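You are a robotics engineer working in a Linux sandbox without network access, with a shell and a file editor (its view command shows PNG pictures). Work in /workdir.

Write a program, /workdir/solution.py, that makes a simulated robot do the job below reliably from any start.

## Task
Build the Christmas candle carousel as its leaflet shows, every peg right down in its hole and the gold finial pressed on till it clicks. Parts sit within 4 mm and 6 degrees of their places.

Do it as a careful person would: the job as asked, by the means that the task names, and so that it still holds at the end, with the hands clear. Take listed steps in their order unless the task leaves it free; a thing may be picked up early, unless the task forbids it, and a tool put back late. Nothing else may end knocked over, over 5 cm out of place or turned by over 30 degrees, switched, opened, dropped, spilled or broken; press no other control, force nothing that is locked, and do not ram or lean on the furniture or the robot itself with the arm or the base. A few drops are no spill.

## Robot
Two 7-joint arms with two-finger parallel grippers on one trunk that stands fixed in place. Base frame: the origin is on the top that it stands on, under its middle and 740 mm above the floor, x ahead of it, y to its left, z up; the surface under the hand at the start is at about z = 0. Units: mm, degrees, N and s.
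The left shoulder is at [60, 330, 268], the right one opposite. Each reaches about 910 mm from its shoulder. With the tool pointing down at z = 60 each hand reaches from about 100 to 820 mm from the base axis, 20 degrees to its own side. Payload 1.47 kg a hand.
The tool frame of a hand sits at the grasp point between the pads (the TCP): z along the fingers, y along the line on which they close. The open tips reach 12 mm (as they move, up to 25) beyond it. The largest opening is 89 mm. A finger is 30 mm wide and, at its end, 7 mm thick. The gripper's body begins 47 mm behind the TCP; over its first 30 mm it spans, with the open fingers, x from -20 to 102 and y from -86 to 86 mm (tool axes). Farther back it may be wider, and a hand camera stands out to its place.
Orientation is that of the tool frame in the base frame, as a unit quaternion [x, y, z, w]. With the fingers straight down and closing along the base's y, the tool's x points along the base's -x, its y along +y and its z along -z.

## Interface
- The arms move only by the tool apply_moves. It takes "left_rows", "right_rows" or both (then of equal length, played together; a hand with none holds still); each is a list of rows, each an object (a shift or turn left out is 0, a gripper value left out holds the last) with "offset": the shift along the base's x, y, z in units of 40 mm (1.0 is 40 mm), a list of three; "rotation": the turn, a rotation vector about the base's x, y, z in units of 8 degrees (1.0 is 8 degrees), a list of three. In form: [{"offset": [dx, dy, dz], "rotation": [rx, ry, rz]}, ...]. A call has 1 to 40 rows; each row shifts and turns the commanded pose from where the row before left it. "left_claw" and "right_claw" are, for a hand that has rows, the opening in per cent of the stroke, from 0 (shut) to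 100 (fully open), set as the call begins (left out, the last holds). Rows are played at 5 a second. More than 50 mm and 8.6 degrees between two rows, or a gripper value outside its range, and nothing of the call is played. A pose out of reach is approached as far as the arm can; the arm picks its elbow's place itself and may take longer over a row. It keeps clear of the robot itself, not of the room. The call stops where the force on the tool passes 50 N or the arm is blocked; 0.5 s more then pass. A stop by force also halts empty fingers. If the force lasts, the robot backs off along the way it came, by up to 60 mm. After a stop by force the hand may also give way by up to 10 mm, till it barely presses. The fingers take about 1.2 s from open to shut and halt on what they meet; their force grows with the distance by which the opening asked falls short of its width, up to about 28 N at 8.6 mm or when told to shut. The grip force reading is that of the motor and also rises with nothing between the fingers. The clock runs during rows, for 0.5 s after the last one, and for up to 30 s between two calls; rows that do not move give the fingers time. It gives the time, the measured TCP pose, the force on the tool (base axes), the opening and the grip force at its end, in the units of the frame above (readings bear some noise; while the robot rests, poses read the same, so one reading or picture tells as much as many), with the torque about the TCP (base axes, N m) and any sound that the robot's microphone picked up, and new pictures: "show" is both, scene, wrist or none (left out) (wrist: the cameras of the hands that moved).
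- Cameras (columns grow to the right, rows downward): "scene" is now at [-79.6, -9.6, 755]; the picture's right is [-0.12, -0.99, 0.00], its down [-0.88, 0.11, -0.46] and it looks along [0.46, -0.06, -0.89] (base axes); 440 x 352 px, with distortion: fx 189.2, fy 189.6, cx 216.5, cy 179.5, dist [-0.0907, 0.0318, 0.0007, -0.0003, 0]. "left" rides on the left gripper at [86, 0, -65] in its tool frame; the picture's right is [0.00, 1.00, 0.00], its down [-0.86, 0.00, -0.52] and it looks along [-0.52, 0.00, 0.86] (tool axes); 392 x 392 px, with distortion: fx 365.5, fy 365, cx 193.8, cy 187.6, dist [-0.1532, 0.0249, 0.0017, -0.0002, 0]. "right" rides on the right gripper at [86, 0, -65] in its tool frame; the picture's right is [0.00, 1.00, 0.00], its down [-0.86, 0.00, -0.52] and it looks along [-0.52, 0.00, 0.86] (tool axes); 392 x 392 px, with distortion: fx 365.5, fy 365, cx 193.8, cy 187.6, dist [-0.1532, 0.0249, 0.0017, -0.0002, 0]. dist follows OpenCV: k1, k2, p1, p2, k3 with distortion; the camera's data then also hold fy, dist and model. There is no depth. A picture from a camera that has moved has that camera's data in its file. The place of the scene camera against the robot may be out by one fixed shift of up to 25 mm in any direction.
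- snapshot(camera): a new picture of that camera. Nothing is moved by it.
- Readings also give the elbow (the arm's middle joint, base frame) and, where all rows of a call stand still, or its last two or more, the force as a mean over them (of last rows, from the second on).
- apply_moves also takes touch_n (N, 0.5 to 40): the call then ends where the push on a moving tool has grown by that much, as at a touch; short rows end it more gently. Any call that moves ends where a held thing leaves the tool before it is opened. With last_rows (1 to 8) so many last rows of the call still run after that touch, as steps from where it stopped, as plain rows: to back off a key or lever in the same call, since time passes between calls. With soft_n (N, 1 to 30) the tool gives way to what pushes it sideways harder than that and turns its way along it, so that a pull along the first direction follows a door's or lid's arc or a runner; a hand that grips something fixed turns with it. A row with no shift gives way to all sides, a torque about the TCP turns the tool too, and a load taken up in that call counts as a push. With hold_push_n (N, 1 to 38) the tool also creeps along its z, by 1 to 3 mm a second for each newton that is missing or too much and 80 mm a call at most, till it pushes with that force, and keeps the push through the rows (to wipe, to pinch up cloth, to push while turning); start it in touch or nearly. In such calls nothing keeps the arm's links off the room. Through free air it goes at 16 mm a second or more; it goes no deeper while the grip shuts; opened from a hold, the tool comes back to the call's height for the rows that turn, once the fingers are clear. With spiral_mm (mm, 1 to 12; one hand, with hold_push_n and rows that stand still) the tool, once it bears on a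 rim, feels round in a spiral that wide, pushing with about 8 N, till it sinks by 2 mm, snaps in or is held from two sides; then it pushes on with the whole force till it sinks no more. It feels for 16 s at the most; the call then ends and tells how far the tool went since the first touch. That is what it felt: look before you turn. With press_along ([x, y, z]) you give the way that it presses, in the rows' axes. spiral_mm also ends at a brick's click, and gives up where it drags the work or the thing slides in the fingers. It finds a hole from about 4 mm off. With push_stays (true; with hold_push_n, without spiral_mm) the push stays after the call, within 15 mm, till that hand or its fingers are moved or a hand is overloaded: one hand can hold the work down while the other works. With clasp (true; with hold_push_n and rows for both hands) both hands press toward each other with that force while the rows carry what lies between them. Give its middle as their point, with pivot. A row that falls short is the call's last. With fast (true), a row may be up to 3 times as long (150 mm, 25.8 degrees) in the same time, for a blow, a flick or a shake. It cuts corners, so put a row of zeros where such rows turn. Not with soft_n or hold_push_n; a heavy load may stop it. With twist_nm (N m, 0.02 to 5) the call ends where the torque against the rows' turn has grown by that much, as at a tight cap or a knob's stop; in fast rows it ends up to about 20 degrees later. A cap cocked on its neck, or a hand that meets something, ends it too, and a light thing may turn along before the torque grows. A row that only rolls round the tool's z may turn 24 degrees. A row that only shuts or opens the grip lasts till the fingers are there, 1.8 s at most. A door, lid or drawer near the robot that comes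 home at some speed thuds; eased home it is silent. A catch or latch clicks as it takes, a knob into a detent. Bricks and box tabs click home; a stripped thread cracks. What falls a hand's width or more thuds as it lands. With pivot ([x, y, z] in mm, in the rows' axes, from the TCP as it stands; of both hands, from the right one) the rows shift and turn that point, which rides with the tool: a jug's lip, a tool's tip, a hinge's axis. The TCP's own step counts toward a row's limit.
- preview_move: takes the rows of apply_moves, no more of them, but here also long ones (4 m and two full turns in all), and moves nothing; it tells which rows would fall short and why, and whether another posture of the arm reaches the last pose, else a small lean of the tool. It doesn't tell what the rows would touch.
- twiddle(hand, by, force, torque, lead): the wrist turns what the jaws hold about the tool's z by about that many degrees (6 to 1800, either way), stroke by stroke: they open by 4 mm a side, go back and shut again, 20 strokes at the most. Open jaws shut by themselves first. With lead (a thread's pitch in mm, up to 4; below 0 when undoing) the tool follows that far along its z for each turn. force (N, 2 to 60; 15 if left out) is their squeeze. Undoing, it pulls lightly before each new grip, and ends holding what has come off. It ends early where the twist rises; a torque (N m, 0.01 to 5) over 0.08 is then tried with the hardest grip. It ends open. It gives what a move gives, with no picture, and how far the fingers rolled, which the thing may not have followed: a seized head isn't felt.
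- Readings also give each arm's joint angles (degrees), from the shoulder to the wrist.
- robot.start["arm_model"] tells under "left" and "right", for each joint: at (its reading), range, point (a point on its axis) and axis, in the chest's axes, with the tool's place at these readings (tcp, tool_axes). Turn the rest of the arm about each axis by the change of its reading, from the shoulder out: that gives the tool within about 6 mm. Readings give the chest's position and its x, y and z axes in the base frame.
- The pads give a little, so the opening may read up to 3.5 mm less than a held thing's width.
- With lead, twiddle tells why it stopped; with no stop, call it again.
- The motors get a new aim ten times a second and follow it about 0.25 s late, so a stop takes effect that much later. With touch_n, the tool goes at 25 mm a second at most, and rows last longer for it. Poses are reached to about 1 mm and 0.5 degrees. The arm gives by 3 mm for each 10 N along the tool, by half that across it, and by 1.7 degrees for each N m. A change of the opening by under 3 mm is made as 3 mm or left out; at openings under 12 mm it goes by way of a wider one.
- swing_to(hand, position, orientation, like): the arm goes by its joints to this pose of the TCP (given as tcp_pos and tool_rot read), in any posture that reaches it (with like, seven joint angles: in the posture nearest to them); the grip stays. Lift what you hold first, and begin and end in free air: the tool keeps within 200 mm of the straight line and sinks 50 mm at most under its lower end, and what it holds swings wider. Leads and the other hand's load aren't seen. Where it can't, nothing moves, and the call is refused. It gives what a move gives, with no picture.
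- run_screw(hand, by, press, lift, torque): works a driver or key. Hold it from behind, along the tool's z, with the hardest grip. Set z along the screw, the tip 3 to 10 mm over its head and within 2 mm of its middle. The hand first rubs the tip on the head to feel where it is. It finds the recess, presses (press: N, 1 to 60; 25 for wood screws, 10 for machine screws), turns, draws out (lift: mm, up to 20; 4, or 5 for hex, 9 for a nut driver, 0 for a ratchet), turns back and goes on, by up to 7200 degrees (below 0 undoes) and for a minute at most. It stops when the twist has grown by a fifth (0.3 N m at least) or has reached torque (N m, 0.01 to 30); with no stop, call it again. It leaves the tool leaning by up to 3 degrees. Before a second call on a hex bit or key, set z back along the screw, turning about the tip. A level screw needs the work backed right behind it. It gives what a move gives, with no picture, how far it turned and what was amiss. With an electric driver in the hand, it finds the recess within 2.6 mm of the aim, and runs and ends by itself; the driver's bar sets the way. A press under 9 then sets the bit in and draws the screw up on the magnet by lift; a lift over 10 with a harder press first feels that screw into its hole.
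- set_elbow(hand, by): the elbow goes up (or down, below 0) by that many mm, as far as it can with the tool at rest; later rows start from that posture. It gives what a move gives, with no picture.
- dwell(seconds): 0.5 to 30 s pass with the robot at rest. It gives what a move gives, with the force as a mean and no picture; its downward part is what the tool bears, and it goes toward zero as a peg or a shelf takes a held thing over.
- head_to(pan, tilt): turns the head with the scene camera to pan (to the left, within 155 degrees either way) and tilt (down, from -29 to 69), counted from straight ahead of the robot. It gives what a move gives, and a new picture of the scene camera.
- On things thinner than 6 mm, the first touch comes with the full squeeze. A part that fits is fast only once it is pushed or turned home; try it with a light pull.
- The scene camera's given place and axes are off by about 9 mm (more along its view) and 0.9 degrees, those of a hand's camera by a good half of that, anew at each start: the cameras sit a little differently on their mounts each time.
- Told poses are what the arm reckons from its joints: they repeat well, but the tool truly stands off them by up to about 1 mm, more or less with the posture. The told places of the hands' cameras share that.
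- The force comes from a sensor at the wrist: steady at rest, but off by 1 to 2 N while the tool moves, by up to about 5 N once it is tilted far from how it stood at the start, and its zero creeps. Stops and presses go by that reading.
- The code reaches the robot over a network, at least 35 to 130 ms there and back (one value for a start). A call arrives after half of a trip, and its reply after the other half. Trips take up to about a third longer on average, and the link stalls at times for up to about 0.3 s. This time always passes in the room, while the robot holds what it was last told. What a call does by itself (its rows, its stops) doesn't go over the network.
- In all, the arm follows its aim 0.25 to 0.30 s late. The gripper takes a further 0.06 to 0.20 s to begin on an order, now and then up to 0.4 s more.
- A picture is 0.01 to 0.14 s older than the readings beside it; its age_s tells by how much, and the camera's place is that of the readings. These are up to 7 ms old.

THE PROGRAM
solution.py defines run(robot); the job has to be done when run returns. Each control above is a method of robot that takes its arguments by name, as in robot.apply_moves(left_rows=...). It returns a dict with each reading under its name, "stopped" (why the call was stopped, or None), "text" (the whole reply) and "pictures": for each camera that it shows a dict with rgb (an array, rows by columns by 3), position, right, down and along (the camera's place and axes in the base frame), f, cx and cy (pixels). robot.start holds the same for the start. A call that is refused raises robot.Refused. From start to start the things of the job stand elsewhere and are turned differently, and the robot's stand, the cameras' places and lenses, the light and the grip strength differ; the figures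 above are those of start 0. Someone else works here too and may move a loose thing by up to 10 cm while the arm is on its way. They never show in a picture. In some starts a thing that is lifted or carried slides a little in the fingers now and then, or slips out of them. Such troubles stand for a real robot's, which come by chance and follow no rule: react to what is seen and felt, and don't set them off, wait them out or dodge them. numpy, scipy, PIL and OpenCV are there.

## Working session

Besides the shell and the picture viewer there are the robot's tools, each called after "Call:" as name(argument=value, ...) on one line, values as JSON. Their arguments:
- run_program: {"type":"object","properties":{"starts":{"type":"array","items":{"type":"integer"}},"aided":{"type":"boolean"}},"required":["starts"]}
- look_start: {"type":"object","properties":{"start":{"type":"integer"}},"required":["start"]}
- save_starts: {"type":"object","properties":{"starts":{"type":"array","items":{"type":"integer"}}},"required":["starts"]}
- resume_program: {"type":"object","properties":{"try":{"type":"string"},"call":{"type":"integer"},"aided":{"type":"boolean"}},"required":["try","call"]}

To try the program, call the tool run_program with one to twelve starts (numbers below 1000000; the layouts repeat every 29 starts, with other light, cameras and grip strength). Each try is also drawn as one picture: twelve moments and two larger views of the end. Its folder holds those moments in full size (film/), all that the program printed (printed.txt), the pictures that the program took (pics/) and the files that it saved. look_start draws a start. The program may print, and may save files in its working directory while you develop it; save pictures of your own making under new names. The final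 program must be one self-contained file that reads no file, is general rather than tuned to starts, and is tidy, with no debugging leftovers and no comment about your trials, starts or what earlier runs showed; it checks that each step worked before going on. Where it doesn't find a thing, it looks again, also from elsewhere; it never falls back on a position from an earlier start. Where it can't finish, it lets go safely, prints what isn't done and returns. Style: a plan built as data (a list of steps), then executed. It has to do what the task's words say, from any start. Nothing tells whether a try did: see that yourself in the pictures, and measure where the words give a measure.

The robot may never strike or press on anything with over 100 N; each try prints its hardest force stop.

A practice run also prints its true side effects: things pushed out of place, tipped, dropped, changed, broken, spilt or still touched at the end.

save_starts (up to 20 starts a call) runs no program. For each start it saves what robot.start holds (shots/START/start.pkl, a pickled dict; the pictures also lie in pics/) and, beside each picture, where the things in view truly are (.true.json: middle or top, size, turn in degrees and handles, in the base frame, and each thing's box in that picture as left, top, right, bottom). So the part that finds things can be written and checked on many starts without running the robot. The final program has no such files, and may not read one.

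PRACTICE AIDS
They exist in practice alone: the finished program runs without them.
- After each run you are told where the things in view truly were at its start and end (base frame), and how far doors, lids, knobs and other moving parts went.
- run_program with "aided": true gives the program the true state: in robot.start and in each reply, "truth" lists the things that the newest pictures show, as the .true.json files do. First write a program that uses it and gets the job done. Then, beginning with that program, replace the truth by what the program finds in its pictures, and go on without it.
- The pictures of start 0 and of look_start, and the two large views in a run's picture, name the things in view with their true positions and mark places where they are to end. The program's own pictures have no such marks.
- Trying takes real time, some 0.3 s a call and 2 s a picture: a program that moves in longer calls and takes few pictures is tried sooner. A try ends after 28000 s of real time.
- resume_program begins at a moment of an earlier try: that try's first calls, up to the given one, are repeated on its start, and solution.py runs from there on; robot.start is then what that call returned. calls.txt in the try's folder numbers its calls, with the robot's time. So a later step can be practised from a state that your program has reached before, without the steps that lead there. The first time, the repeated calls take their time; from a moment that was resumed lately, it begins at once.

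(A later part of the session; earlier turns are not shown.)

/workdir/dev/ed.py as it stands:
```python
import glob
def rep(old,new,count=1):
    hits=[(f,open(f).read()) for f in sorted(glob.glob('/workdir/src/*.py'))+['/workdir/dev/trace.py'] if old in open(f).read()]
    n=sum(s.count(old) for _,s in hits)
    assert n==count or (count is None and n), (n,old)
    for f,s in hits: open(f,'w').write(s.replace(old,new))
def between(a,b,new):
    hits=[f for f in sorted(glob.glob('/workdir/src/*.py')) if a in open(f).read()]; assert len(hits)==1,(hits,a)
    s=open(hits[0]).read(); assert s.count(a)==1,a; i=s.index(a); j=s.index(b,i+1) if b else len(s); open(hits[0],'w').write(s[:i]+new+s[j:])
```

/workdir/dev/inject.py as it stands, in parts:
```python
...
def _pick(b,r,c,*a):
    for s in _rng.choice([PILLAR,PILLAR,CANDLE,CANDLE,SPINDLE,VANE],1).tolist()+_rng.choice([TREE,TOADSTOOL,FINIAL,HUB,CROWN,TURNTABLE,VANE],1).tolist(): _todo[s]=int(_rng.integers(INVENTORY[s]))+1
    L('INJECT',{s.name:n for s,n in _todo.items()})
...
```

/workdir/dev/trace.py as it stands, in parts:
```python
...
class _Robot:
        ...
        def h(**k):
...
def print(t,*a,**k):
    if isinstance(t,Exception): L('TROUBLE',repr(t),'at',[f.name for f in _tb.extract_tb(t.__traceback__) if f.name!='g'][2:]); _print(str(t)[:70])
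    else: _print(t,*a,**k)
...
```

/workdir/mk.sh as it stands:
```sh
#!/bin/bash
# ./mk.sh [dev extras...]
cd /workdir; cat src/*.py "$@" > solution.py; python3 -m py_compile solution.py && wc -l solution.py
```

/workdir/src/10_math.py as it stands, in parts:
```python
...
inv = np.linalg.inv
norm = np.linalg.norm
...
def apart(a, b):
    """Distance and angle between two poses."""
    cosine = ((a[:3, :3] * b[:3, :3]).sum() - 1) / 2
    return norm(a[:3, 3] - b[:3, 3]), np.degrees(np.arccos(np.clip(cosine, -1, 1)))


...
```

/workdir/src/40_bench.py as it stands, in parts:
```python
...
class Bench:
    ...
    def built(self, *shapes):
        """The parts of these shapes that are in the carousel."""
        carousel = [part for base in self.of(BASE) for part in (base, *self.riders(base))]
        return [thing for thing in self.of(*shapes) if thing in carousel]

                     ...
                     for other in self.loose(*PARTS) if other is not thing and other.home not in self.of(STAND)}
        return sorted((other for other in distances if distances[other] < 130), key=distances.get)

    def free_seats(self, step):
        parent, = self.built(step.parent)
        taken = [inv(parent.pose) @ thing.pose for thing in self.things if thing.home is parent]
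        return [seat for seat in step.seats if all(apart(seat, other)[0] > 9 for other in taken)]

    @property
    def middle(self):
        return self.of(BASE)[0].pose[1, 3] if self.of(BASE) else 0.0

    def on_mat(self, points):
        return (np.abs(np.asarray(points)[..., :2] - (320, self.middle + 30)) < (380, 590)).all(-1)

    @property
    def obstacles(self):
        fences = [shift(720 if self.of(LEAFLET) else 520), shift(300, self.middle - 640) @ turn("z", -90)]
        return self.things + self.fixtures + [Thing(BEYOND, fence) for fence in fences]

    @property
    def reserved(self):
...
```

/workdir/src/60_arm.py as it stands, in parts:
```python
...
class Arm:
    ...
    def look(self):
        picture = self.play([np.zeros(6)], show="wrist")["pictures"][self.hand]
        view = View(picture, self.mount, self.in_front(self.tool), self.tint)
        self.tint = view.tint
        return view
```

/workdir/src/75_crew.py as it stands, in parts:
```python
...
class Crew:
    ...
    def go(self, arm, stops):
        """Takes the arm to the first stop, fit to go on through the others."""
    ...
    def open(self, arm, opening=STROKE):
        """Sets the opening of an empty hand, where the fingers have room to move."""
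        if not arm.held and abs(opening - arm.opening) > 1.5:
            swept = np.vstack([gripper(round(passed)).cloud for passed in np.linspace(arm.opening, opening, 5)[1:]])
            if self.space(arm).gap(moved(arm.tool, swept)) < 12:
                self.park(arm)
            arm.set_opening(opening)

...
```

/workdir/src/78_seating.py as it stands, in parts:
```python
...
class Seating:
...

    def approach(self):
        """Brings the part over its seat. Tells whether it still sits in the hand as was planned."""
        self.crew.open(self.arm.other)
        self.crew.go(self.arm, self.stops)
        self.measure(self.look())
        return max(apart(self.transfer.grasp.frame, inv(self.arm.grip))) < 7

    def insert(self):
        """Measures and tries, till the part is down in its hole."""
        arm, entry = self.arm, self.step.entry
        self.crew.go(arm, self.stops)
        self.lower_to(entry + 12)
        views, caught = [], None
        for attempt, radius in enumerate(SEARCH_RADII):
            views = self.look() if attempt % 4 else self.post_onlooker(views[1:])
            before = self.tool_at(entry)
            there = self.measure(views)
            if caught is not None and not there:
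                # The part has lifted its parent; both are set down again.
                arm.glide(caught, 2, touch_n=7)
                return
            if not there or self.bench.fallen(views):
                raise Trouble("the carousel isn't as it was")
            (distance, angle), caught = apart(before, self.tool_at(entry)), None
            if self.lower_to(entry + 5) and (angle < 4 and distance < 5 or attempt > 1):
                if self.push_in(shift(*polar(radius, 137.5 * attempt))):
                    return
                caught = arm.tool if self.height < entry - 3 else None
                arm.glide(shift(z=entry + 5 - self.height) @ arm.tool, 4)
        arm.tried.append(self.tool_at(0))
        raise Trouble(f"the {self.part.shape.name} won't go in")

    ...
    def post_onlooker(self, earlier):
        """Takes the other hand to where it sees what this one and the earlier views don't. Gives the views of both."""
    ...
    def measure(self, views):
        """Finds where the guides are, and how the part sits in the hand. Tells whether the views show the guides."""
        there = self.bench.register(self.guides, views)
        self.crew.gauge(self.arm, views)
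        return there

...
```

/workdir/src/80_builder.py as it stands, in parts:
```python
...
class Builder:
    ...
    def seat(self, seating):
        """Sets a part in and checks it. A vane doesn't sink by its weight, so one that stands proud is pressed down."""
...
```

View /workdir/tmp/a.png

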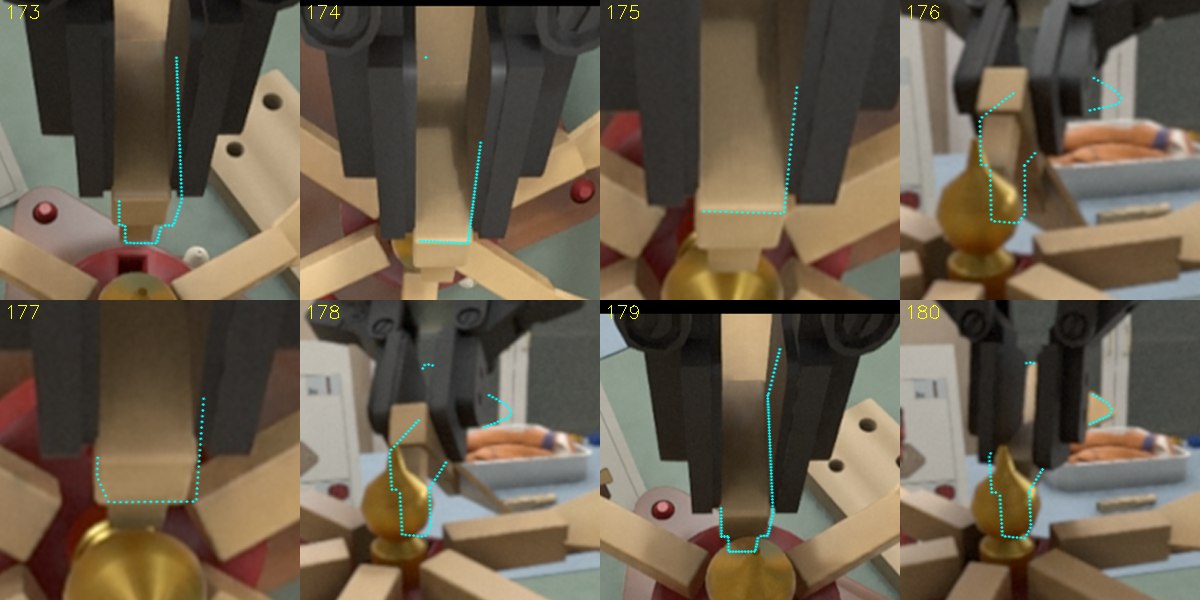

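```bash
cd /workdir; cat > dev/stat3.py <<'E'
import glob,re,sys,numpy as np
n=0
for d in sorted(glob.glob('/workdir/runs/'+sys.argv[1])):
    L=open(d+'/log.txt').read().split('\n'); G=[]
    for l in L:
        m=re.match(r'\[(\d+) .*gauge (.*) \[([\d, ]+)\] (\w+) ([\d.-]+) dgrip \[(.*)\]',l)
        if m: G.append((int(m[1]),m[2],m[3].count(',')+1,m[4],float(m[5]),np.array(m[6].split(),float),m[3])); n+=1
    for i,g in enumerate(G):
        if np.linalg.norm(g[5][3:])>7 or np.linalg.norm(g[5][:3])>7 or g[3]=='False':
            print(d[-11:],g[0],g[1],g[6],g[3][0],g[4],g[5].round().astype(int),'next',*[(h[2],h[4],int(h[5][4])) for h in G[i+1:i+3] if h[0]<g[0]+14])
print(n)
E
python3 dev/stat3.py '02[1-4]_*'
```

```text
021_start14 642 vane 137 T 0.71 [ 1  0  7 -1 -6 -2] next (2, 0.77, 2)
021_start40 754 pillar 178 T 0.53 [ 8  0 -5  0  2  0] next (1, 0.65, 0) (1, 0.92, 0)
021_start40 756 pillar 179 T 0.65 [ 5  0 -8  0  0  0] next (1, 0.92, 0) (2, 0.86, 0)
021_start40 773 pillar 183, 184 T 0.52 [ 4  0 -6  0  0  0] next (2, 0.79, 0)
021_start40 776 pillar 185, 186 T 0.79 [  7   0 -10   0   0   0] next (2, 0.43, 0)
021_start40 821 pillar 195, 196 T 0.59 [ 8 -1 -8  1  3  0] next (2, 0.57, -1)
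021_start40 1139 pillar 265, 266 T 0.55 [ 3  0 -6  0 -3  0] next
021_start40 1197 pillar 279, 280 F 0.56 [0 0 0 0 0 0] next (2, 0.4, 1)
/021_start7 525 finial 106 T 0.77 [-3 -1  0  6  1 -4] next (1, 0.76, 0) (2, 0.73, 0)
/021_start7 716 vane 142 T 0.9 [-1  0  0 -1 -7  0] next (1, 0.81, 0) (2, 0.81, 0)
022_start30 580 spindle 115 T 0.73 [-55  -4  19   2 -23  -1] next (1, 0.75, -1) (2, 0.8, 2)
022_start30 587 spindle 117, 118 T 0.8 [ 8 -1  3  0  2  0] next
022_start31 466 spindle 98 T 0.77 [-11   0   0   0  -4   0] next (2, 0.81, 3)
022_start31 472 spindle 99, 100 T 0.81 [11  1  0  0  4  0] next
023_start72 681 vane 143 T 0.81 [-2  1  7 -1 -6  1] next (2, 0.79, 1)
023_start73 381 candle 80 T 0.58 [ 18   0 -24   0  18   0] next (1, 0.63, 2)
023_start73 384 candle 81 T 0.63 [ 3  1 -9 -1  2  0] next
024_start64 546 finial 117, 118 T 0.65 [ -5   0  -4   0 -14   0] next
024_start73 827 vane 173 T 0.65 [-14   1   2  -3 -45   2] next (1, 0.8, 0) (2, 0.58, 7)
024_start73 835 vane 175, 176 T 0.58 [ 4  0  6 -2  7 -4] next (2, 0.57, 38) (2, 0.53, -1)
024_start73 838 vane 177, 178 T 0.57 [10  0 -8  7 38  3] next (2, 0.53, -1)
1473
```

```bash
cd /workdir && cat > tmp/p21.py <<'E'
import sys; sys.path.insert(0,'/workdir/dev')
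from ed import *
between('    def approach(self):','    def insert(self):','''    def approach(self):
        """Brings the part over its seat. Tells whether it sits in the hand as planned; a slide has to show in both cameras."""
        arm, grip = self.arm, self.arm.grip
        self.crew.open(arm.other)
        self.crew.go(arm, self.stops)
        self.measure(self.look())
        if self.slid:
            arm.grip = grip
            self.measure(self.post_onlooker([]))
        return not self.slid

''')
rep('''    @property
    def stops(self):''','''    @property
    def slid(self):
        return max(apart(self.transfer.grasp.frame, inv(self.arm.grip))) > 7

    @property
    def stops(self):''')
E
python3 tmp/p21.py; sed -i 's/\[PILLAR,PILLAR,CANDLE,CANDLE,SPINDLE,VANE\]/[PILLAR,PILLAR,CANDLE,SPINDLE,SPINDLE,VANE]/' dev/inject.py; ./mk.sh dev/trace.py dev/inject.py
```

```text
3007 solution.py
```

Call:
run_program(starts=[75,76,77,87,89,92,96,98,100,101], aided=true)

```text
start 75: the program ran to its end; ended at 1619 s after 1613 calls; force stops 0; side effects: none; picture: runs/025_start75/film.png
truly, at the start (base frame, mm): carousel base middle [321.0, -129.0, 21.0], turned -87.0 degrees; round turntable middle [145.0, 57.0, 17.0], turned -180.0 degrees; fir tree middle [476.0, -150.0, 32.0], turned -122.0 degrees; fir tree middle [158.0, -146.0, 32.0], turned 161.0 degrees; turned pillar middle [260.0, -282.0, 79.0], turned -88.0 degrees; turned pillar middle [330.0, -280.0, 79.0], turned -88.0 degrees; turned pillar middle [400.0, -278.0, 79.0], turned -88.0 degrees; candle middle [391.0, -330.0, 46.0], turned -88.0 degrees; candle middle [441.0, -329.0, 46.0], turned -88.0 degrees; candle middle [491.0, -327.0, 46.0], turned -88.0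 degrees; three-cornered crown middle [480.0, -489.0, 13.0], turned -174.0 degrees; long spindle middle [470.0, -276.0, 95.0], turned -88.0 degrees; fan hub middle [276.0, 226.0, 12.0], turned -58.0 degrees; fan vane middle [399.0, 378.0, 8.0], turned 11.0 degrees; fan vane middle [430.0, 240.0, 28.0], turned 4.0 degrees; fan vane middle [180.0, 193.0, 8.0], turned -123.0 degrees
truly, at the end (base frame, mm): carousel base middle [321.0, -129.0, 21.0], turned -87.0 degrees; round turntable middle [321.0, -129.0, 47.0], turned 153.0 degrees; toadstool middle [284.0, -131.0, 57.0], turned -118.0 degrees; fir tree middle [341.0, -160.0, 64.0], turned -120.0 degrees; turned pillar middle [278.0, -63.0, 84.0], turned -85.0 degrees; turned pillar middle [399.0, -125.0, 84.0], turned -88.0 degrees; turned pillar middle [285.0, -198.0, 84.0], turned -87.0 degrees; candle middle [360.0, -53.0, 51.0], turned -57.0 degrees; candle middle [368.0, -201.0, 51.0], turned -57.0 degrees; candle middle [235.0, -133.0, 51.0], turned -27.0 degrees; three-cornered crown middle [312.0, -146.0, 154.0], turned 153.0 degrees; fan hub middle [320.0, -129.0, 202.0], turned -87.0 degrees; fan vane middle [323.0, -196.0, 215.0], turned -87.0 degrees; fan vane middle [377.0, -92.0, 214.0], turned 33.0 degrees; fan vane middle [263.0, -165.0, 214.0], turned -147.0 degrees; fan vane middle [316.0, -60.0, 214.0], turned 93.0 degrees
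the toadstool slipped out of the right hand
the spindle slipped out of the right hand
the carousel is built

start 76: the program ran to its end; ended at 1603 s after 1643 calls; force stops 0; side effects: none; picture: runs/025_start76/film.png
truly, at the start (base frame, mm): carousel base middle [312.0, 31.0, 21.0], turned -81.0 degrees; round turntable middle [83.0, 179.0, 17.0], turned -164.0 degrees; toadstool middle [541.0, -106.0, 25.0], turned 122.0 degrees; fir tree middle [293.0, -271.0, 32.0], turned -118.0 degrees; fir tree middle [166.0, -122.0, 32.0], turned 143.0 degrees; turned pillar middle [270.0, -132.0, 79.0], turned -90.0 degrees; turned pillar middle [340.0, -133.0, 79.0], turned -90.0 degrees; turned pillar middle [410.0, -133.0, 79.0], turned -90.0 degrees; candle middle [400.0, -185.0, 46.0], turned -90.0 degrees; candle middle [450.0, -185.0, 46.0], turned -90.0 degrees; candle middle [500.0, -185.0, 46.0], turned -90.0 degrees; three-cornered crown middle [251.0, -421.0, 13.0], turned 96.0 degrees; long spindle middle [480.0, -133.0, 95.0], turned -90.0 degrees; fan hub middle [190.0, 410.0, 12.0], turned -79.0 degrees; fan vane middle [383.0, 516.0, 13.0], turned -37.0 degrees; fan vane middle [300.0, 225.0, 8.0], turned -120.0 degrees
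truly, at the end (base frame, mm): carousel base middle [312.0, 31.0, 21.0], turned -81.0 degrees; round turntable middle [312.0, 31.0, 47.0], turned 160.0 degrees; toadstool middle [335.0, 2.0, 57.0], turned 80.0 degrees; fir tree middle [275.0, 25.0, 64.0], turned -110.0 degrees; fir tree middle [325.0, 66.0, 64.0], turned 144.0 degrees; turned pillar middle [283.0, -42.0, 84.0], turned -96.0 degrees; turned pillar middle [263.0, 92.0, 84.0], turned -95.0 degrees; candle middle [227.0, 18.0, 51.0], turned -97.0 degrees; candle middle [343.0, 111.0, 51.0], turned -81.0 degrees; three-cornered crown middle [300.0, 46.0, 154.0], turned 39.0 degrees; long spindle middle [313.0, 31.0, 135.0], turned -133.0 degrees; fan hub middle [313.0, 32.0, 202.0], turned -81.0 degrees; fan vane middle [303.0, 99.0, 214.0], turned 99.0 degrees; fan vane middle [250.0, 56.0, 215.0], turned 159.0 degrees; fan vane middle [260.0, -11.0, 215.0], turned -141.0 degrees; fan vane middle [324.0, -36.0, 214.0], turned -81.0 degrees
the crown slipped out of the right hand
the spindle slipped out of the right hand
the carousel is built

start 77: the program ran to its end; ended at 1826 s after 1634 calls; force stops 0; side effects: none; picture: runs/025_start77/film.png
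truly, at the start (base frame, mm): carousel base middle [361.0, -175.0, 21.0], turned -85.0 degrees; round turntable middle [138.0, -11.0, 17.0], turned 162.0 degrees; fir tree middle [165.0, -121.0, 32.0], turned -71.0 degrees; turned pillar middle [346.0, -368.0, 79.0], turned -90.0 degrees; turned pillar middle [416.0, -368.0, 79.0], turned -90.0 degrees; candle middle [407.0, -420.0, 46.0], turned -90.0 degrees; candle middle [457.0, -420.0, 46.0], turned -90.0 degrees; candle middle [507.0, -419.0, 46.0], turned -90.0 degrees; three-cornered crown middle [361.0, -592.0, 13.0], turned -62.0 degrees; long spindle middle [486.0, -367.0, 95.0], turned -90.0 degrees; fan hub middle [103.0, 205.0, 12.0], turned -138.0 degrees; fan vane middle [398.0, 251.0, 28.0], turned -2.0 degrees; fan vane middle [396.0, 198.0, 28.0], turned -2.0 degrees; fan vane middle [394.0, 144.0, 28.0], turned -2.0 degrees; fan vane middle [275.0, 328.0, 8.0], turned 151.0 degrees; fan vane middle [390.0, 36.0, 28.0], turned -2.0 degrees
truly, at the end (base frame, mm): carousel base middle [361.0, -175.0, 21.0], turned -85.0 degrees; round turntable middle [361.0, -175.0, 47.0], turned 157.0 degrees; toadstool middle [325.0, -179.0, 57.0], turned 39.0 degrees; turned pillar middle [315.0, -112.0, 84.0], turned -85.0 degrees; turned pillar middle [328.0, -246.0, 84.0], turned -84.0 degrees; candle middle [397.0, -97.0, 51.0], turned -85.0 degrees; candle middle [276.0, -184.0, 51.0], turned -55.0 degrees; three-cornered crown middle [380.0, -173.0, 154.0], turned -85.0 degrees; fan hub middle [360.0, -174.0, 202.0], turned -145.0 degrees; fan vane middle [305.0, -213.0, 214.0], turned -145.0 degrees; fan vane middle [354.0, -106.0, 214.0], turned 95.0 degrees; fan vane middle [416.0, -134.0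, 214.0], turned 35.0 degrees; fan vane middle [298.0, -145.0, 214.0], turned 155.0 degrees; fan vane middle [422.0, -202.0, 215.0], turned -25.0 degrees; fan vane middle [366.0, -242.0, 215.0], turned -85.0 degrees; finial middle [360.0, -174.0, 236.0], turned 151.0 degrees
the fir tree slipped out of the right hand
the spindle slipped out of the right hand
the carousel is built

start 87: the program ran to its end; ended at 1830 s after 1684 calls; force stops 0; side effects: none; picture: runs/025_start87/film.png
truly, at the start (base frame, mm): carousel base middle [311.0, -123.0, 21.0], turned -91.0 degrees; round turntable middle [184.0, 81.0, 17.0], turned -72.0 degrees; toadstool middle [146.0, -92.0, 25.0], turned -112.0 degrees; fir tree middle [177.0, -278.0, 32.0], turned -31.0 degrees; fir tree middle [577.0, -220.0, 32.0], turned 21.0 degrees; turned pillar middle [252.0, -271.0, 79.0], turned -89.0 degrees; turned pillar middle [322.0, -269.0, 79.0], turned -89.0 degrees; turned pillar middle [392.0, -267.0, 79.0], turned -89.0 degrees; candle middle [383.0, -320.0, 46.0], turned -89.0 degrees; candle middle [433.0, -319.0, 46.0], turned -89.0 degrees; candle middle [483.0, -317.0, 46.0], turned -89.0 degrees; three-cornered crown middle [519.0, -474.0, 13.0], turned 149.0 degrees; long spindle middle [462.0, -266.0, 95.0], turned -89.0 degrees; fan hub middle [255.0, 213.0, 12.0], turned 169.0 degrees; fan vane middle [314.0, 371.0, 8.0], turned -107.0 degrees; fan vane middle [419.0, 239.0, 28.0], turned 0.0 degrees
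truly, at the end (base frame, mm): carousel base middle [311.0, -123.0, 21.0], turned -91.0 degrees; round turntable middle [311.0, -123.0, 47.0], turned -91.0 degrees; fir tree middle [274.0, -122.0, 64.0], turned -3.0 degrees; turned pillar middle [273.0, -55.0, 84.0], turned -90.0 degrees; turned pillar middle [271.0, -190.0, 84.0], turned -136.0 degrees; candle middle [225.0, -122.0, 51.0], turned 14.0 degrees; candle middle [355.0, -49.0, 51.0], turned -76.0 degrees; three-cornered crown middle [301.0, -140.0, 154.0], turned 149.0 degrees; long spindle middle [311.0, -123.0, 135.0], turned -91.0 degrees; fan hub middle [312.0, -123.0, 202.0], turned 148.0 degrees; fan vane middle [252.0, -154.0, 215.0], turned -152.0 degrees; fan vane middle [315.0, -55.0, 214.0], turned 88.0 degrees; fan vane middle [370.0, -159.0, 214.0], turned -32.0 degrees; fan vane middle [255.0, -87.0, 215.0], turned 148.0 degrees; fan vane middle [373.0, -91.0, 213.0], turned 28.0 degrees; fan vane middle [309.0, -191.0, 215.0], turned -92.0 degrees
the fingers didn't shut on the turntable
the fir tree slipped out of the right hand
the pillar slipped out of the right hand
the carousel is built

start 89: the program ran to its end; ended at 1917 s after 1794 calls; force stops 0; side effects: none; picture: runs/025_start89/film.png
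truly, at the start (base frame, mm): carousel base middle [313.0, 123.0, 21.0], turned -83.0 degrees; round turntable middle [211.0, 322.0, 17.0], turned -74.0 degrees; toadstool middle [106.0, 227.0, 25.0], turned -88.0 degrees; fir tree middle [442.0, -168.0, 32.0], turned 80.0 degrees; fir tree middle [132.0, 32.0, 32.0], turned 139.0 degrees; turned pillar middle [124.0, -83.0, 79.0], turned -86.0 degrees; turned pillar middle [194.0, -78.0, 79.0], turned -86.0 degrees; turned pillar middle [263.0, -74.0, 79.0], turned -86.0 degrees; candle middle [257.0, -126.0, 46.0], turned -86.0 degrees; candle middle [307.0, -123.0, 46.0], turned -86.0 degrees; candle middle [357.0, -120.0, 46.0], turned -86.0 degrees; three-cornered crown middle [235.0, -281.0, 13.0], turned 94.0 degrees; long spindle middle [333.0, -69.0, 95.0], turned -86.0 degrees; fan vane middle [342.0, 637.0, 8.0], turned -30.0 degrees; fan vane middle [375.0, 492.0, 28.0], turned 6.0 degrees; fan vane middle [386.0, 385.0, 28.0], turned 6.0 degrees
truly, at the end (base frame, mm): carousel base middle [313.0, 123.0, 21.0], turned -83.0 degrees; round turntable middle [314.0, 123.0, 47.0], turned -83.0 degrees; toadstool middle [328.0, 158.0, 57.0], turned -109.0 degrees; fir tree middle [277.0, 119.0, 64.0], turned 73.0 degrees; fir tree middle [336.0, 94.0, 64.0], turned 125.0 degrees; turned pillar middle [266.0, 185.0, 84.0], turned -84.0 degrees; turned pillar middle [283.0, 51.0, 84.0], turned -84.0 degrees; candle middle [365.0, 55.0, 51.0], turned -83.0 degrees; candle middle [228.0, 113.0, 51.0], turned -98.0 degrees; candle middle [347.0, 202.0, 51.0], turned -128.0 degrees; three-cornered crown middle [302.0, 138.0, 154.0], turned 37.0 degrees; long spindle middle [314.0, 123.0, 135.0], turned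 -86.0 degrees; fan hub middle [315.0, 124.0, 202.0], turned 37.0 degrees; fan vane middle [252.0, 151.0, 215.0], turned 157.0 degrees; fan vane middle [378.0, 97.0, 214.0], turned -23.0 degrees; fan vane middle [369.0, 165.0, 214.0], turned 37.0 degrees
the finial wasn't where it had been
the finial slipped out of the left hand
the vane slipped out of the left hand
the carousel is built

start 92: the program ran to its end; ended at 2648 s after 2342 calls; force stops 0; side effects: none; picture: runs/025_start92/film.png
truly, at the start (base frame, mm): carousel base middle [344.0, 195.0, 21.0], turned -89.0 degrees; round turntable middle [270.0, 397.0, 17.0], turned -80.0 degrees; toadstool middle [185.0, -31.0, 25.0], turned -84.0 degrees; fir tree middle [503.0, 134.0, 32.0], turned -153.0 degrees; fir tree middle [293.0, -88.0, 12.0], turned 1.0 degrees; turned pillar middle [252.0, 24.0, 79.0], turned -87.0 degrees; turned pillar middle [322.0, 27.0, 79.0], turned -87.0 degrees; turned pillar middle [392.0, 31.0, 79.0], turned -87.0 degrees; candle middle [384.0, -22.0, 46.0], turned -87.0 degrees; candle middle [434.0, -19.0, 46.0], turned -87.0 degrees; candle middle [484.0, -17.0, 46.0], turned -87.0 degrees; three-cornered crown middle [313.0, -233.0, 13.0], turned 126.0 degrees; long spindle middle [461.0, 34.0, 95.0], turned -87.0 degrees; fan hub middle [150.0, 249.0, 12.0], turned 148.0 degrees; fan vane middle [472.0, 666.0, 8.0], turned -8.0 degrees; fan vane middle [417.0, 551.0, 28.0], turned 0.0 degrees
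truly, at the end (base frame, mm): carousel base middle [344.0, 195.0, 21.0], turned -89.0 degrees; round turntable middle [343.0, 195.0, 47.0], turned -88.0 degrees; toadstool middle [306.0, 194.0, 57.0], turned -35.0 degrees; fir tree middle [363.0, 163.0, 64.0], turned -107.0 degrees; fir tree middle [361.0, 227.0, 64.0], turned -29.0 degrees; turned pillar middle [422.0, 196.0, 84.0], turned -90.0 degrees; turned pillar middle [305.0, 127.0, 84.0], turned -90.0 degrees; turned pillar middle [304.0, 262.0, 84.0], turned -89.0 degrees; candle middle [258.0, 194.0, 51.0], turned -118.0 degrees; candle middle [387.0, 121.0, 51.0], turned -75.0 degrees; three-cornered crown middle [334.0, 179.0, 154.0], turned 151.0 degrees; long spindle middle [343.0, 195.0, 135.0], turned 74.0 degrees; fan hub middle [343.0, 195.0, 202.0], turned 151.0 degrees; fan vane middle [342.0, 264.0, 214.0], turned 91.0 degrees; fan vane middle [402.0, 162.0, 215.0], turned -29.0 degrees; fan vane middle [344.0, 127.0, 215.0], turned -89.0 degrees
the crown slipped out of the right hand
the spindle slipped out of the left hand
no hand has room for the next move
no hand has room for the next move
no hand has room for the next move
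no hand has room for the next move
no hand has room for the next move
the carousel is built

start 96: the program ran to its end; ended at 2407 s after 2143 calls; force stops 0; side effects: none; picture: runs/025_start96/film.png
truly, at the start (base frame, mm): carousel base middle [361.0, 158.0, 21.0], turned -91.0 degrees; round turntable middle [247.0, 346.0, 17.0], turned 73.0 degrees; toadstool middle [529.0, -113.0, 25.0], turned -67.0 degrees; fir tree middle [190.0, 160.0, 32.0], turned 90.0 degrees; fir tree middle [553.0, 8.0, 32.0], turned 84.0 degrees; turned pillar middle [212.0, -20.0, 79.0], turned -88.0 degrees; turned pillar middle [282.0, -18.0, 79.0], turned -88.0 degrees; turned pillar middle [352.0, -16.0, 79.0], turned -88.0 degrees; candle middle [344.0, -68.0, 46.0], turned -88.0 degrees; candle middle [394.0, -67.0, 46.0], turned -88.0 degrees; candle middle [444.0, -65.0, 46.0], turned -88.0 degrees; three-cornered crown middle [235.0, -232.0, 13.0], turned -100.0 degrees; long spindle middle [422.0, -14.0, 95.0], turned -88.0 degrees; fan hub middle [285.0, 582.0, 12.0], turned 157.0 degrees; fan vane middle [403.0, 694.0, 8.0], turned 13.0 degrees; fan vane middle [426.0, 574.0, 28.0], turned -178.0 degrees
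truly, at the end (base frame, mm): carousel base middle [362.0, 158.0, 21.0], turned -91.0 degrees; round turntable middle [361.0, 159.0, 47.0], turned 28.0 degrees; toadstool middle [380.0, 190.0, 57.0], turned -61.0 degrees; fir tree middle [324.0, 160.0, 64.0], turned -91.0 degrees; fir tree middle [379.0, 126.0, 64.0], turned 85.0 degrees; turned pillar middle [440.0, 157.0, 84.0], turned -91.0 degrees; turned pillar middle [324.0, 227.0, 84.0], turned -135.0 degrees; turned pillar middle [321.0, 92.0, 84.0], turned -92.0 degrees; candle middle [403.0, 83.0, 51.0], turned -91.0 degrees; candle middle [276.0, 160.0, 51.0], turned -76.0 degrees; three-cornered crown middle [381.0, 158.0, 154.0], turned -91.0 degrees; long spindle middle [362.0, 158.0, 135.0], turned -96.0 degrees; fan hub middle [363.0, 158.0, 202.0], turned 149.0 degrees; fan vane middle [364.0, 226.0, 214.0], turned 89.0 degrees; fan vane middle [304.0, 193.0, 215.0], turned 149.0 degrees; fan vane middle [303.0, 125.0, 215.0], turned -151.0 degrees
the fir tree slipped out of the right hand
the pillar slipped out of the left hand
the carousel isn't as it was
the carousel is built

start 98: the program ran to its end; ended at 1651 s after 1735 calls; force stops 0; side effects: none; picture: runs/025_start98/film.png
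truly, at the start (base frame, mm): carousel base middle [349.0, 159.0, 21.0], turned -88.0 degrees; round turntable middle [54.0, 601.0, 17.0], turned -74.0 degrees; toadstool middle [222.0, -153.0, 25.0], turned -53.0 degrees; fir tree middle [151.0, 204.0, 32.0], turned 175.0 degrees; fir tree middle [569.0, -71.0, 32.0], turned 70.0 degrees; turned pillar middle [209.0, -11.0, 79.0], turned -93.0 degrees; turned pillar middle [279.0, -15.0, 79.0], turned -93.0 degrees; turned pillar middle [349.0, -18.0, 79.0], turned -93.0 degrees; candle middle [337.0, -70.0, 46.0], turned -93.0 degrees; candle middle [387.0, -72.0, 46.0], turned -93.0 degrees; candle middle [437.0, -75.0, 46.0], turned -93.0 degrees; three-cornered crown middle [389.0, -250.0, 13.0], turned 50.0 degrees; long spindle middle [419.0, -22.0, 95.0], turned -93.0 degrees; fan hub middle [184.0, 638.0, 12.0], turned 103.0 degrees; fan vane middle [521.0, 675.0, 8.0], turned -39.0 degrees; fan vane middle [427.0, 528.0, 28.0], turned 2.0 degrees
truly, at the end (base frame, mm): carousel base middle [349.0, 159.0, 21.0], turned -88.0 degrees; round turntable middle [349.0, 159.0, 47.0], turned -88.0 degrees; toadstool middle [366.0, 192.0, 57.0], turned -51.0 degrees; fir tree middle [312.0, 158.0, 64.0], turned 102.0 degrees; fir tree middle [369.0, 127.0, 64.0], turned 73.0 degrees; turned pillar middle [307.0, 225.0, 84.0], turned -42.0 degrees; turned pillar middle [427.0, 162.0, 84.0], turned -88.0 degrees; turned pillar middle [313.0, 90.0, 84.0], turned -87.0 degrees; candle middle [395.0, 86.0, 51.0], turned -87.0 degrees; candle middle [263.0, 155.0, 51.0], turned -103.0 degrees; three-cornered crown middle [339.0, 175.0, 154.0], turned 32.0 degrees; long spindle middle [350.0, 159.0, 135.0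], turned -88.0 degrees; fan hub middle [350.0, 160.0, 202.0], turned 92.0 degrees; fan vane middle [290.0, 192.0, 215.0], turned 152.0 degrees; fan vane middle [410.0, 128.0, 214.0], turned -28.0 degrees; fan vane middle [408.0, 196.0, 214.0], turned 32.0 degrees
the pillar slipped out of the left hand
the right arm found no free way
the finial slipped out of the left hand
the carousel is built

start 100: the program ran to its end; ended at 1889 s after 1806 calls; force stops 0; side effects: none; picture: runs/025_start100/film.png
truly, at the start (base frame, mm): carousel base middle [330.0, -125.0, 21.0], turned -90.0 degrees; round turntable middle [272.0, 56.0, 17.0], turned 0.0 degrees; toadstool middle [180.0, -402.0, 25.0], turned -162.0 degrees; fir tree middle [236.0, -428.0, 32.0], turned -1.0 degrees; fir tree middle [471.0, -215.0, 32.0], turned -94.0 degrees; turned pillar middle [298.0, -314.0, 79.0], turned -82.0 degrees; turned pillar middle [368.0, -304.0, 79.0], turned -82.0 degrees; turned pillar middle [437.0, -293.0, 79.0], turned -82.0 degrees; candle middle [484.0, -339.0, 46.0], turned -82.0 degrees; candle middle [534.0, -332.0, 46.0], turned -82.0 degrees; three-cornered crown middle [350.0, -555.0, 13.0], turned -173.0 degrees; long spindle middle [506.0, -283.0, 95.0], turned -82.0 degrees; fan hub middle [284.0, 194.0, 12.0], turned 14.0 degrees; fan vane middle [157.0, 3.0, 8.0], turned 53.0 degrees; fan vane middle [503.0, 394.0, 8.0], turned -40.0 degrees; fan vane middle [417.0, 197.0, 28.0], turned 0.0 degrees
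truly, at the end (base frame, mm): carousel base middle [330.0, -125.0, 21.0], turned -90.0 degrees; round turntable middle [330.0, -125.0, 47.0], turned 29.0 degrees; fir tree middle [293.0, -124.0, 64.0], turned 147.0 degrees; turned pillar middle [291.0, -57.0, 84.0], turned -75.0 degrees; turned pillar middle [291.0, -193.0, 84.0], turned -75.0 degrees; candle middle [244.0, -125.0, 51.0], turned -75.0 degrees; candle middle [373.0, -50.0, 51.0], turned -90.0 degrees; three-cornered crown middle [321.0, -142.0, 154.0], turned 150.0 degrees; fan hub middle [330.0, -124.0, 202.0], turned 30.0 degrees; fan vane middle [330.0, -55.0, 214.0], turned 90.0 degrees; fan vane middle [330.0, -192.0, 215.0], turned -90.0 degrees; fan vane middle [271.0, -90.0, 214.0], turned 150.0 degrees; fan vane middle [389.0, -90.0, 214.0], turned 30.0 degrees; fan vane middle [389.0, -157.0, 214.0], turned -30.0 degrees; fan vane middle [271.0, -158.0, 215.0], turned -150.0 degrees; finial middle [331.0, -123.0, 236.0], turned 179.0 degrees
the fir tree slipped out of the right hand
the vane slipped out of the left hand
the carousel is built

start 101: the program ran to its end; ended at 1644 s after 1652 calls; force stops 0; side effects: none; picture: runs/025_start101/film.png
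truly, at the start (base frame, mm): carousel base middle [320.0, -114.0, 21.0], turned -90.0 degrees; round turntable middle [219.0, 99.0, 17.0], turned -87.0 degrees; toadstool middle [213.0, -395.0, 25.0], turned -111.0 degrees; fir tree middle [179.0, -338.0, 32.0], turned 134.0 degrees; fir tree middle [533.0, -341.0, 32.0], turned 56.0 degrees; turned pillar middle [250.0, -284.0, 79.0], turned -90.0 degrees; turned pillar middle [320.0, -284.0, 79.0], turned -90.0 degrees; turned pillar middle [390.0, -284.0, 79.0], turned -90.0 degrees; candle middle [380.0, -336.0, 46.0], turned -90.0 degrees; candle middle [430.0, -336.0, 46.0], turned -90.0 degrees; candle middle [480.0, -336.0, 46.0], turned -90.0 degrees; three-cornered crown middle [397.0, -493.0, 13.0], turned 80.0 degrees; long spindle middle [460.0, -284.0, 95.0], turned -90.0 degrees; fan hub middle [160.0, 222.0, 12.0], turned -95.0 degrees; fan vane middle [503.0, 345.0, 12.0], turned -110.0 degrees; fan vane middle [227.0, 334.0, 8.0], turned -92.0 degrees
truly, at the end (base frame, mm): carousel base middle [320.0, -114.0, 21.0], turned -90.0 degrees; round turntable middle [320.0, -114.0, 47.0], turned -91.0 degrees; toadstool middle [283.0, -113.0, 57.0], turned -112.0 degrees; turned pillar middle [280.0, -47.0, 84.0], turned -89.0 degrees; turned pillar middle [282.0, -182.0, 84.0], turned -90.0 degrees; candle middle [362.0, -39.0, 51.0], turned -59.0 degrees; candle middle [234.0, -114.0, 51.0], turned -29.0 degrees; three-cornered crown middle [310.0, -97.0, 154.0], turned 30.0 degrees; fan hub middle [321.0, -113.0, 202.0], turned -90.0 degrees; fan vane middle [321.0, -181.0, 215.0], turned -90.0 degrees; fan vane middle [263.0, -147.0, 215.0], turned -150.0 degrees; fan vane middle [263.0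, -79.0, 215.0], turned 150.0 degrees; fan vane middle [322.0, -45.0, 214.0], turned 90.0 degrees; fan vane middle [380.0, -79.0, 213.0], turned 30.0 degrees; fan vane middle [380.0, -147.0, 214.0], turned -30.0 degrees; finial middle [322.0, -113.0, 236.0], turned 74.0 degrees
the turntable slipped out of the right hand
the turntable wasn't where it had been
the spindle slipped out of the right hand
the carousel is built
```

```bash
cd /workdir; rm -rf src_bak4; cp -r src src_bak4; for r in 96; do echo == $r; grep -E "TROUBLE|REFUSED|CRASH|INJECT|AUDIT|WRONG|SEATED (pil|can|cro)|FALLEN|SOUND" runs/025_start$r/log.txt | sed -E "s/ +/ /g; s/\[ /[/g" | cut -c1-150 | head -44; done; grep -E "TROUBLE|INJECT|choose|found" runs/025_start92/log.txt | sed -E "s/ +/ /g; s/\[ /[/g" | awk -F'[][ ]' '$2>480' | cut -c1-130 | head -50
```

```text
== 96
[0 0s] INJECT {'pillar': 1, 'fir tree': 1}
[82 201s] INJECT drop fir tree [251.1 159.4 55.3 4.8 -0.4 -0.3]
[84 204s] TROUBLE Trouble('the fir tree slipped out of the right hand') at ['advance', 'add_part', 'fit_in', '_tk', '_drop', 'set_opening', 'play', 'c
[238 556s] INJECT drop pillar [323. 74.4 65. 0.7 0.2 0.2]
[240 559s] TROUBLE Trouble('the pillar slipped out of the left hand') at ['advance', 'add_part', 'fit_in', '_tk', '_drop', 'set_opening', 'play', 'cal
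[304 738s] SEATED pillar [-0.1, 0.2, -0.5, 0.3, 0.3, 0.0] 0.86
[335 802s] SEATED pillar [0.4, 0.2, -0.4, 0.0, -0.0, 0.0] 0.87
[517 1335s] SEATED pillar [0.3, -0.3, -0.1, 0.0, -0.6, 0.0] 0.81
[582 1439s] SEATED candle [0.1, 0.3, 0.5, 0.0, -0.4, -0.0] 0.9
[611 1496s] SEATED candle [-0.5, -0.3, 0.0, -0.5, 0.3, 0.0] 0.8
[644 1561s] SEATED candle [-0.4, 0.4, 0.2, 0.8, 0.4, -0.0] 0.8
[676 1625s] SEATED crown [-0.2, -0.7, -0.5, 0.1, 0.3, 0.1] 0.74 yaw 0.1
[759 1816s] FALLEN ['candle'] [149, 150]
[759 1816s] TROUBLE Trouble("the carousel isn't as it was") at ['advance', 'add_part', 'fit_in', 'seat', 'insert']
[770 1843s] AUDIT True [-0.3, 0.3]
[805 1908s] SOUND {'heard': 'snap'} press_home/press_on/press
[1050 2400s] AUDIT True [-0.5, -0.0]
[487 1043s] found spindle 0.8 [433.4 101.7 8.4 -26.4 -88.7 -88. ]
[493 1069s] choose spindle [432.5 101.3 5.9 -114.7 -89.9 0. ] turn-relay 0.1 s -> None
[493 1069s] choose spindle [432.5 101.3 5.9 -114.7 -89.9 0. ] make-relay 16.8 s -> None
[511 1129s] TROUBLE Trouble('no hand has room for the next move') at ['advance', 'add_part', 'put_aside']
[511 1129s] choose spindle [432.5 101.3 5.9 -114.7 -89.9 0. ] firm-direct 0.1 s -> None
[511 1129s] choose spindle [432.5 101.3 5.9 -114.7 -89.9 0. ] turn-relay 0.1 s -> None
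[511 1129s] choose spindle [432.5 101.3 5.9 -114.7 -89.9 0. ] make-direct 15.3 s -> None
[511 1129s] choose spindle [432.5 101.3 5.9 -114.7 -89.9 0. ] make-relay 14.9 s -> None
[520 1180s] found spindle 0.8 [433.1 101.7 8. -25.2 -88.6 -89.2]
[527 1209s] choose spindle [432.3 101.4 5.9 -114.7 -89.9 0. ] turn-relay 0.1 s -> None
[527 1209s] choose spindle [432.3 101.4 5.9 -114.7 -89.9 0. ] make-relay 13.8 s -> None
[546 1266s] TROUBLE Trouble('no hand has room for the next move') at ['advance', 'add_part', 'put_aside']
[546 1266s] choose spindle [432.3 101.4 5.9 -114.7 -89.9 0. ] firm-direct 0.1 s -> None
[546 1266s] choose spindle [432.3 101.4 5.9 -114.7 -89.9 0. ] turn-relay 0.1 s -> None
[546 1266s] choose spindle [432.3 101.4 5.9 -114.7 -89.9 0. ] make-direct 13.4 s -> None
[546 1266s] choose spindle [432.3 101.4 5.9 -114.7 -89.9 0. ] make-relay 14.6 s -> None
[555 1318s] found spindle 0.79 [433.3 101.7 8.6 154.8 -87.7 90.8]
[562 1346s] choose spindle [432.3 101.6 5.9 -114.8 -89.8 0. ] turn-relay 0.1 s -> None
[562 1346s] choose spindle [432.3 101.6 5.9 -114.8 -89.8 0. ] make-relay 14.5 s -> None
[584 1413s] TROUBLE Trouble('no hand has room for the next move') at ['advance', 'add_part', 'put_aside']
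[584 1413s] choose spindle [432.3 101.6 5.9 -114.8 -89.8 0. ] firm-direct 0.1 s -> None
[584 1413s] choose spindle [432.3 101.6 5.9 -114.8 -89.8 0. ] turn-relay 0.1 s -> None
[584 1413s] choose spindle [432.3 101.6 5.9 -114.8 -89.8 0. ] make-direct 15.7 s -> None
[584 1413s] choose spindle [432.3 101.6 5.9 -114.8 -89.8 0. ] make-relay 17.1 s -> None
[593 1465s] found spindle 0.8 [433.1 101.7 8.2 -24.2 -87. -90.2]
[599 1494s] choose spindle [432.3 101.3 6. -114.7 -89.9 0. ] turn-relay 0.2 s -> None
[599 1494s] choose spindle [432.3 101.3 6. -114.7 -89.9 0. ] make-relay 15.5 s -> None
[617 1556s] TROUBLE Trouble('no hand has room for the next move') at ['advance', 'add_part', 'put_aside']
[617 1556s] choose spindle [432.3 101.3 6. -114.7 -89.9 0. ] firm-direct 0.1 s -> None
[617 1556s] choose spindle [432.3 101.3 6. -114.7 -89.9 0. ] turn-relay 0.1 s -> None
[617 1556s] choose spindle [432.3 101.3 6. -114.7 -89.9 0. ] make-direct 16.3 s -> None
[617 1556s] choose spindle [432.3 101.3 6. -114.7 -89.9 0. ] make-relay 17.4 s -> None
[626 1606s] found spindle 0.79 [433.2 101.6 8.2 158.1 -88.3 87.4]
[632 1635s] choose spindle [432.3 101.6 5.9 -114.7 -89.9 -0. ] turn-relay 0.2 s -> None
[632 1635s] choose spindle [432.3 101.6 5.9 -114.7 -89.9 -0. ] make-relay 15.9 s -> None
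[650 1694s] TROUBLE Trouble('no hand has room for the next move') at ['advance', 'add_part', 'put_aside']
[650 1694s] choose spindle [432.3 101.6 5.9 -114.7 -89.9 -0. ] firm-direct 0.1 s -> None
[650 1694s] choose spindle [432.3 101.6 5.9 -114.7 -89.9 -0. ] turn-relay 0.1 s -> None
[650 1694s] choose spindle [432.3 101.6 5.9 -114.7 -89.9 -0. ] make-direct 15.7 s -> None
[650 1694s] choose spindle [432.3 101.6 5.9 -114.7 -89.9 -0. ] make-relay 16.7 s -> None
[659 1745s] found spindle 0.8 [433. 101.7 8.9 -9. -89.5 -105.4]
[666 1772s] choose spindle [432.3 101.4 5.9 -114.7 -89.8 0. ] turn-relay 0.1 s -> None
[666 1772s] choose spindle [432.3 101.4 5.9 -114.7 -89.8 0. ] make-relay 16.6 s -> ('left', 'cost', 55.0, 'grasp', [24.2, 0.7, 0.9
[697 1868s] found spindle 0.95 [373.8 -148. 6.3 -54.4 -89.5 89.3]
[697 1868s] choose spindle [373.8 -148. 6.3 34.9 -90. 0. ] firm-direct 0.1 s -> None
[697 1868s] choose spindle [373.8 -148. 6.3 34.9 -90. 0. ] turn-relay 1.2 s -> ('left', 'cost', 4.6, 'grasp', [21.9, 0.0, 138.0, 0
[720 1933s] found spindle 0.95 [377.9 -244.7 5.8 -118.8 -86.4 89. ]
[720 1933s] choose spindle [377.9 -244.7 5.9 -29.8 -89.9 -0. ] firm-direct 2.8 s -> ('left', 'cost', 10.9, 'grasp', [24.2, -0.0, 1
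[745 2010s] choose hub [149.9 250.1 -1.1 27.4 0.7 0.7] firm-direct 1.3 s -> ('right', 'cost', 3.5, 'grasp', [0.3, -1.1, 29.0, -75.
[785 2092s] choose finial [257.5 533.8 8.2 -159.5 -83.8 -0. ] firm-direct 3.4 s -> ('left', 'cost', 6.1, 'grasp', [19.9, -0.0, 32.
```

```bash
cd /workdir && grep -E "TROUBLE|choose|gauge" runs/025_start96/log.txt | sed -E "s/ +/ /g; s/\[ /[/g; s/'//g; s/\.[0-9]//g" | awk -F'[][ ]' '$2>240 && $2<520' | grep -v "gauge" | cut -c1-200 | head -30
```

```text
[253 606s] choose pillar [320 80 33. -58 -89 -0. ] firm-direct 1 s -> None
[253 606s] choose pillar [320 80 33. -58 -89 -0. ] turn-relay 1 s -> (right, cost, 2, grasp, [20, 0, 117, 0, -90, 0], take, [-58, 0, 0], leave, [460, -217, 29, -30, -0, 0], goal, [-30, -90, 0], 9, 5, 
[276 669s] choose pillar [212 -18 7 1 0 0] firm-direct 0 s -> (left, cost, 0, grasp, [-0, -0, 127, -150, 0, -180], take, [31, -0, 0], leave, [439, 157, 139, 29, 0, 0], goal, [-0, 0, 0], 9, 5, 0)
[304 738s] choose pillar [351 -14 7 2 0 0] firm-direct 0 s -> (left, cost, 0, grasp, [0, 0, 127, 15, 0, 180], take, [-162, -0, -0], leave, [320, 91, 140, -165, -0, 0], goal, [-0, 0, -0], 9, 5, 0)
[335 802s] choose pillar [439 -204 9 -30 -89 -180. ] firm-direct 0 s -> None
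[335 802s] choose pillar [439 -204 9 -30 -89 -180. ] turn-relay 0 s -> (right, cost, 2, grasp, [20, 0, 117, 0, -90, 0], take, [149, -0, 0], leave, [460, -217, 29, -30, -0, 0], goal, [-30, -90, 0], 9, 
[360 868s] choose pillar [438 -204 9. -30 -89 -180. ] firm-direct 0 s -> None
[360 868s] choose pillar [438 -204 9. -30 -89 -180. ] turn-relay 0 s -> (right, cost, 6, grasp, [20, 0, 117, 0, -90, 0], take, [149, -0, 0], leave, [460, -217, 29, -30, -0, 0], goal, [-30, -90, 0], 9,
[381 933s] choose pillar [439 -204 9 -30 -89 180. ] firm-direct 0 s -> None
[381 933s] choose pillar [439 -204 9 -30 -89 180. ] turn-relay 0 s -> (right, cost, 9, grasp, [20, 0, 117, 0, -90, 0], take, [149, -0, 0], leave, [460, -217, 29, -30, -0, 0], goal, [-30, -90, 0], 9, 5
[401 995s] choose pillar [440 -205 9 -30 -89 -180. ] firm-direct 0 s -> None
[401 995s] choose pillar [440 -205 9 -30 -89 -180. ] turn-relay 0 s -> (right, cost, 13, grasp, [20, 0, 117, 0, -90, 0], take, [149, -0, 0], leave, [460, -217, 29, -30, -0, 0], goal, [-30, -90, 0], 9,
[423 1063s] choose pillar [439 -204 9 -29 -89 -180. ] firm-direct 0 s -> None
[423 1063s] choose pillar [439 -204 9 -29 -89 -180. ] turn-relay 0 s -> (right, cost, 17, grasp, [20, 0, 117, 0, -90, 0], take, [150, -0, 0], leave, [460, -217, 29, -30, -0, 0], goal, [-30, -90, 0], 9
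[445 1131s] choose pillar [439 -205 9 -29 -89 180. ] firm-direct 0 s -> None
[445 1131s] choose pillar [439 -205 9 -29 -89 180. ] turn-relay 0 s -> (right, cost, 20, grasp, [22, 6, 117, 15, -90, 0], take, [150, -0, -15], leave, [463, -212, 31, -30, -0, -15], goal, [-30, -90, 0
[467 1199s] choose pillar [438 -204 9 -30 -89 -180. ] firm-direct 0 s -> None
[467 1199s] choose pillar [438 -204 9 -30 -89 -180. ] turn-relay 0 s -> (right, cost, 21, grasp, [22, -6, 117, -15, -90, 0], take, [149, -0, 15], leave, [463, -267, 31, 30, -0, 15], goal, [30, -90, 0]
[487 1260s] choose pillar [562 -203 8 29 -90. 0. ] firm-direct 4 s -> (right, cost, 7, grasp, [21, -0, 126, -0, 45, 180], take, [-150, 45, -0], leave, [303, 217, 139, 29, -45, 0], goal, [-150, 0, -0],
[517 1335s] choose candle [392 -64 6. 1 -0 0] firm-direct 2 s -> (right, cost, 2, grasp, [-1, -0, 69, -165, 15, -180], take, [16, -15, 0], leave, [272, 157, 80, 29, -15, 0], goal, [14, 0, 0], 9, 5, 0)
```

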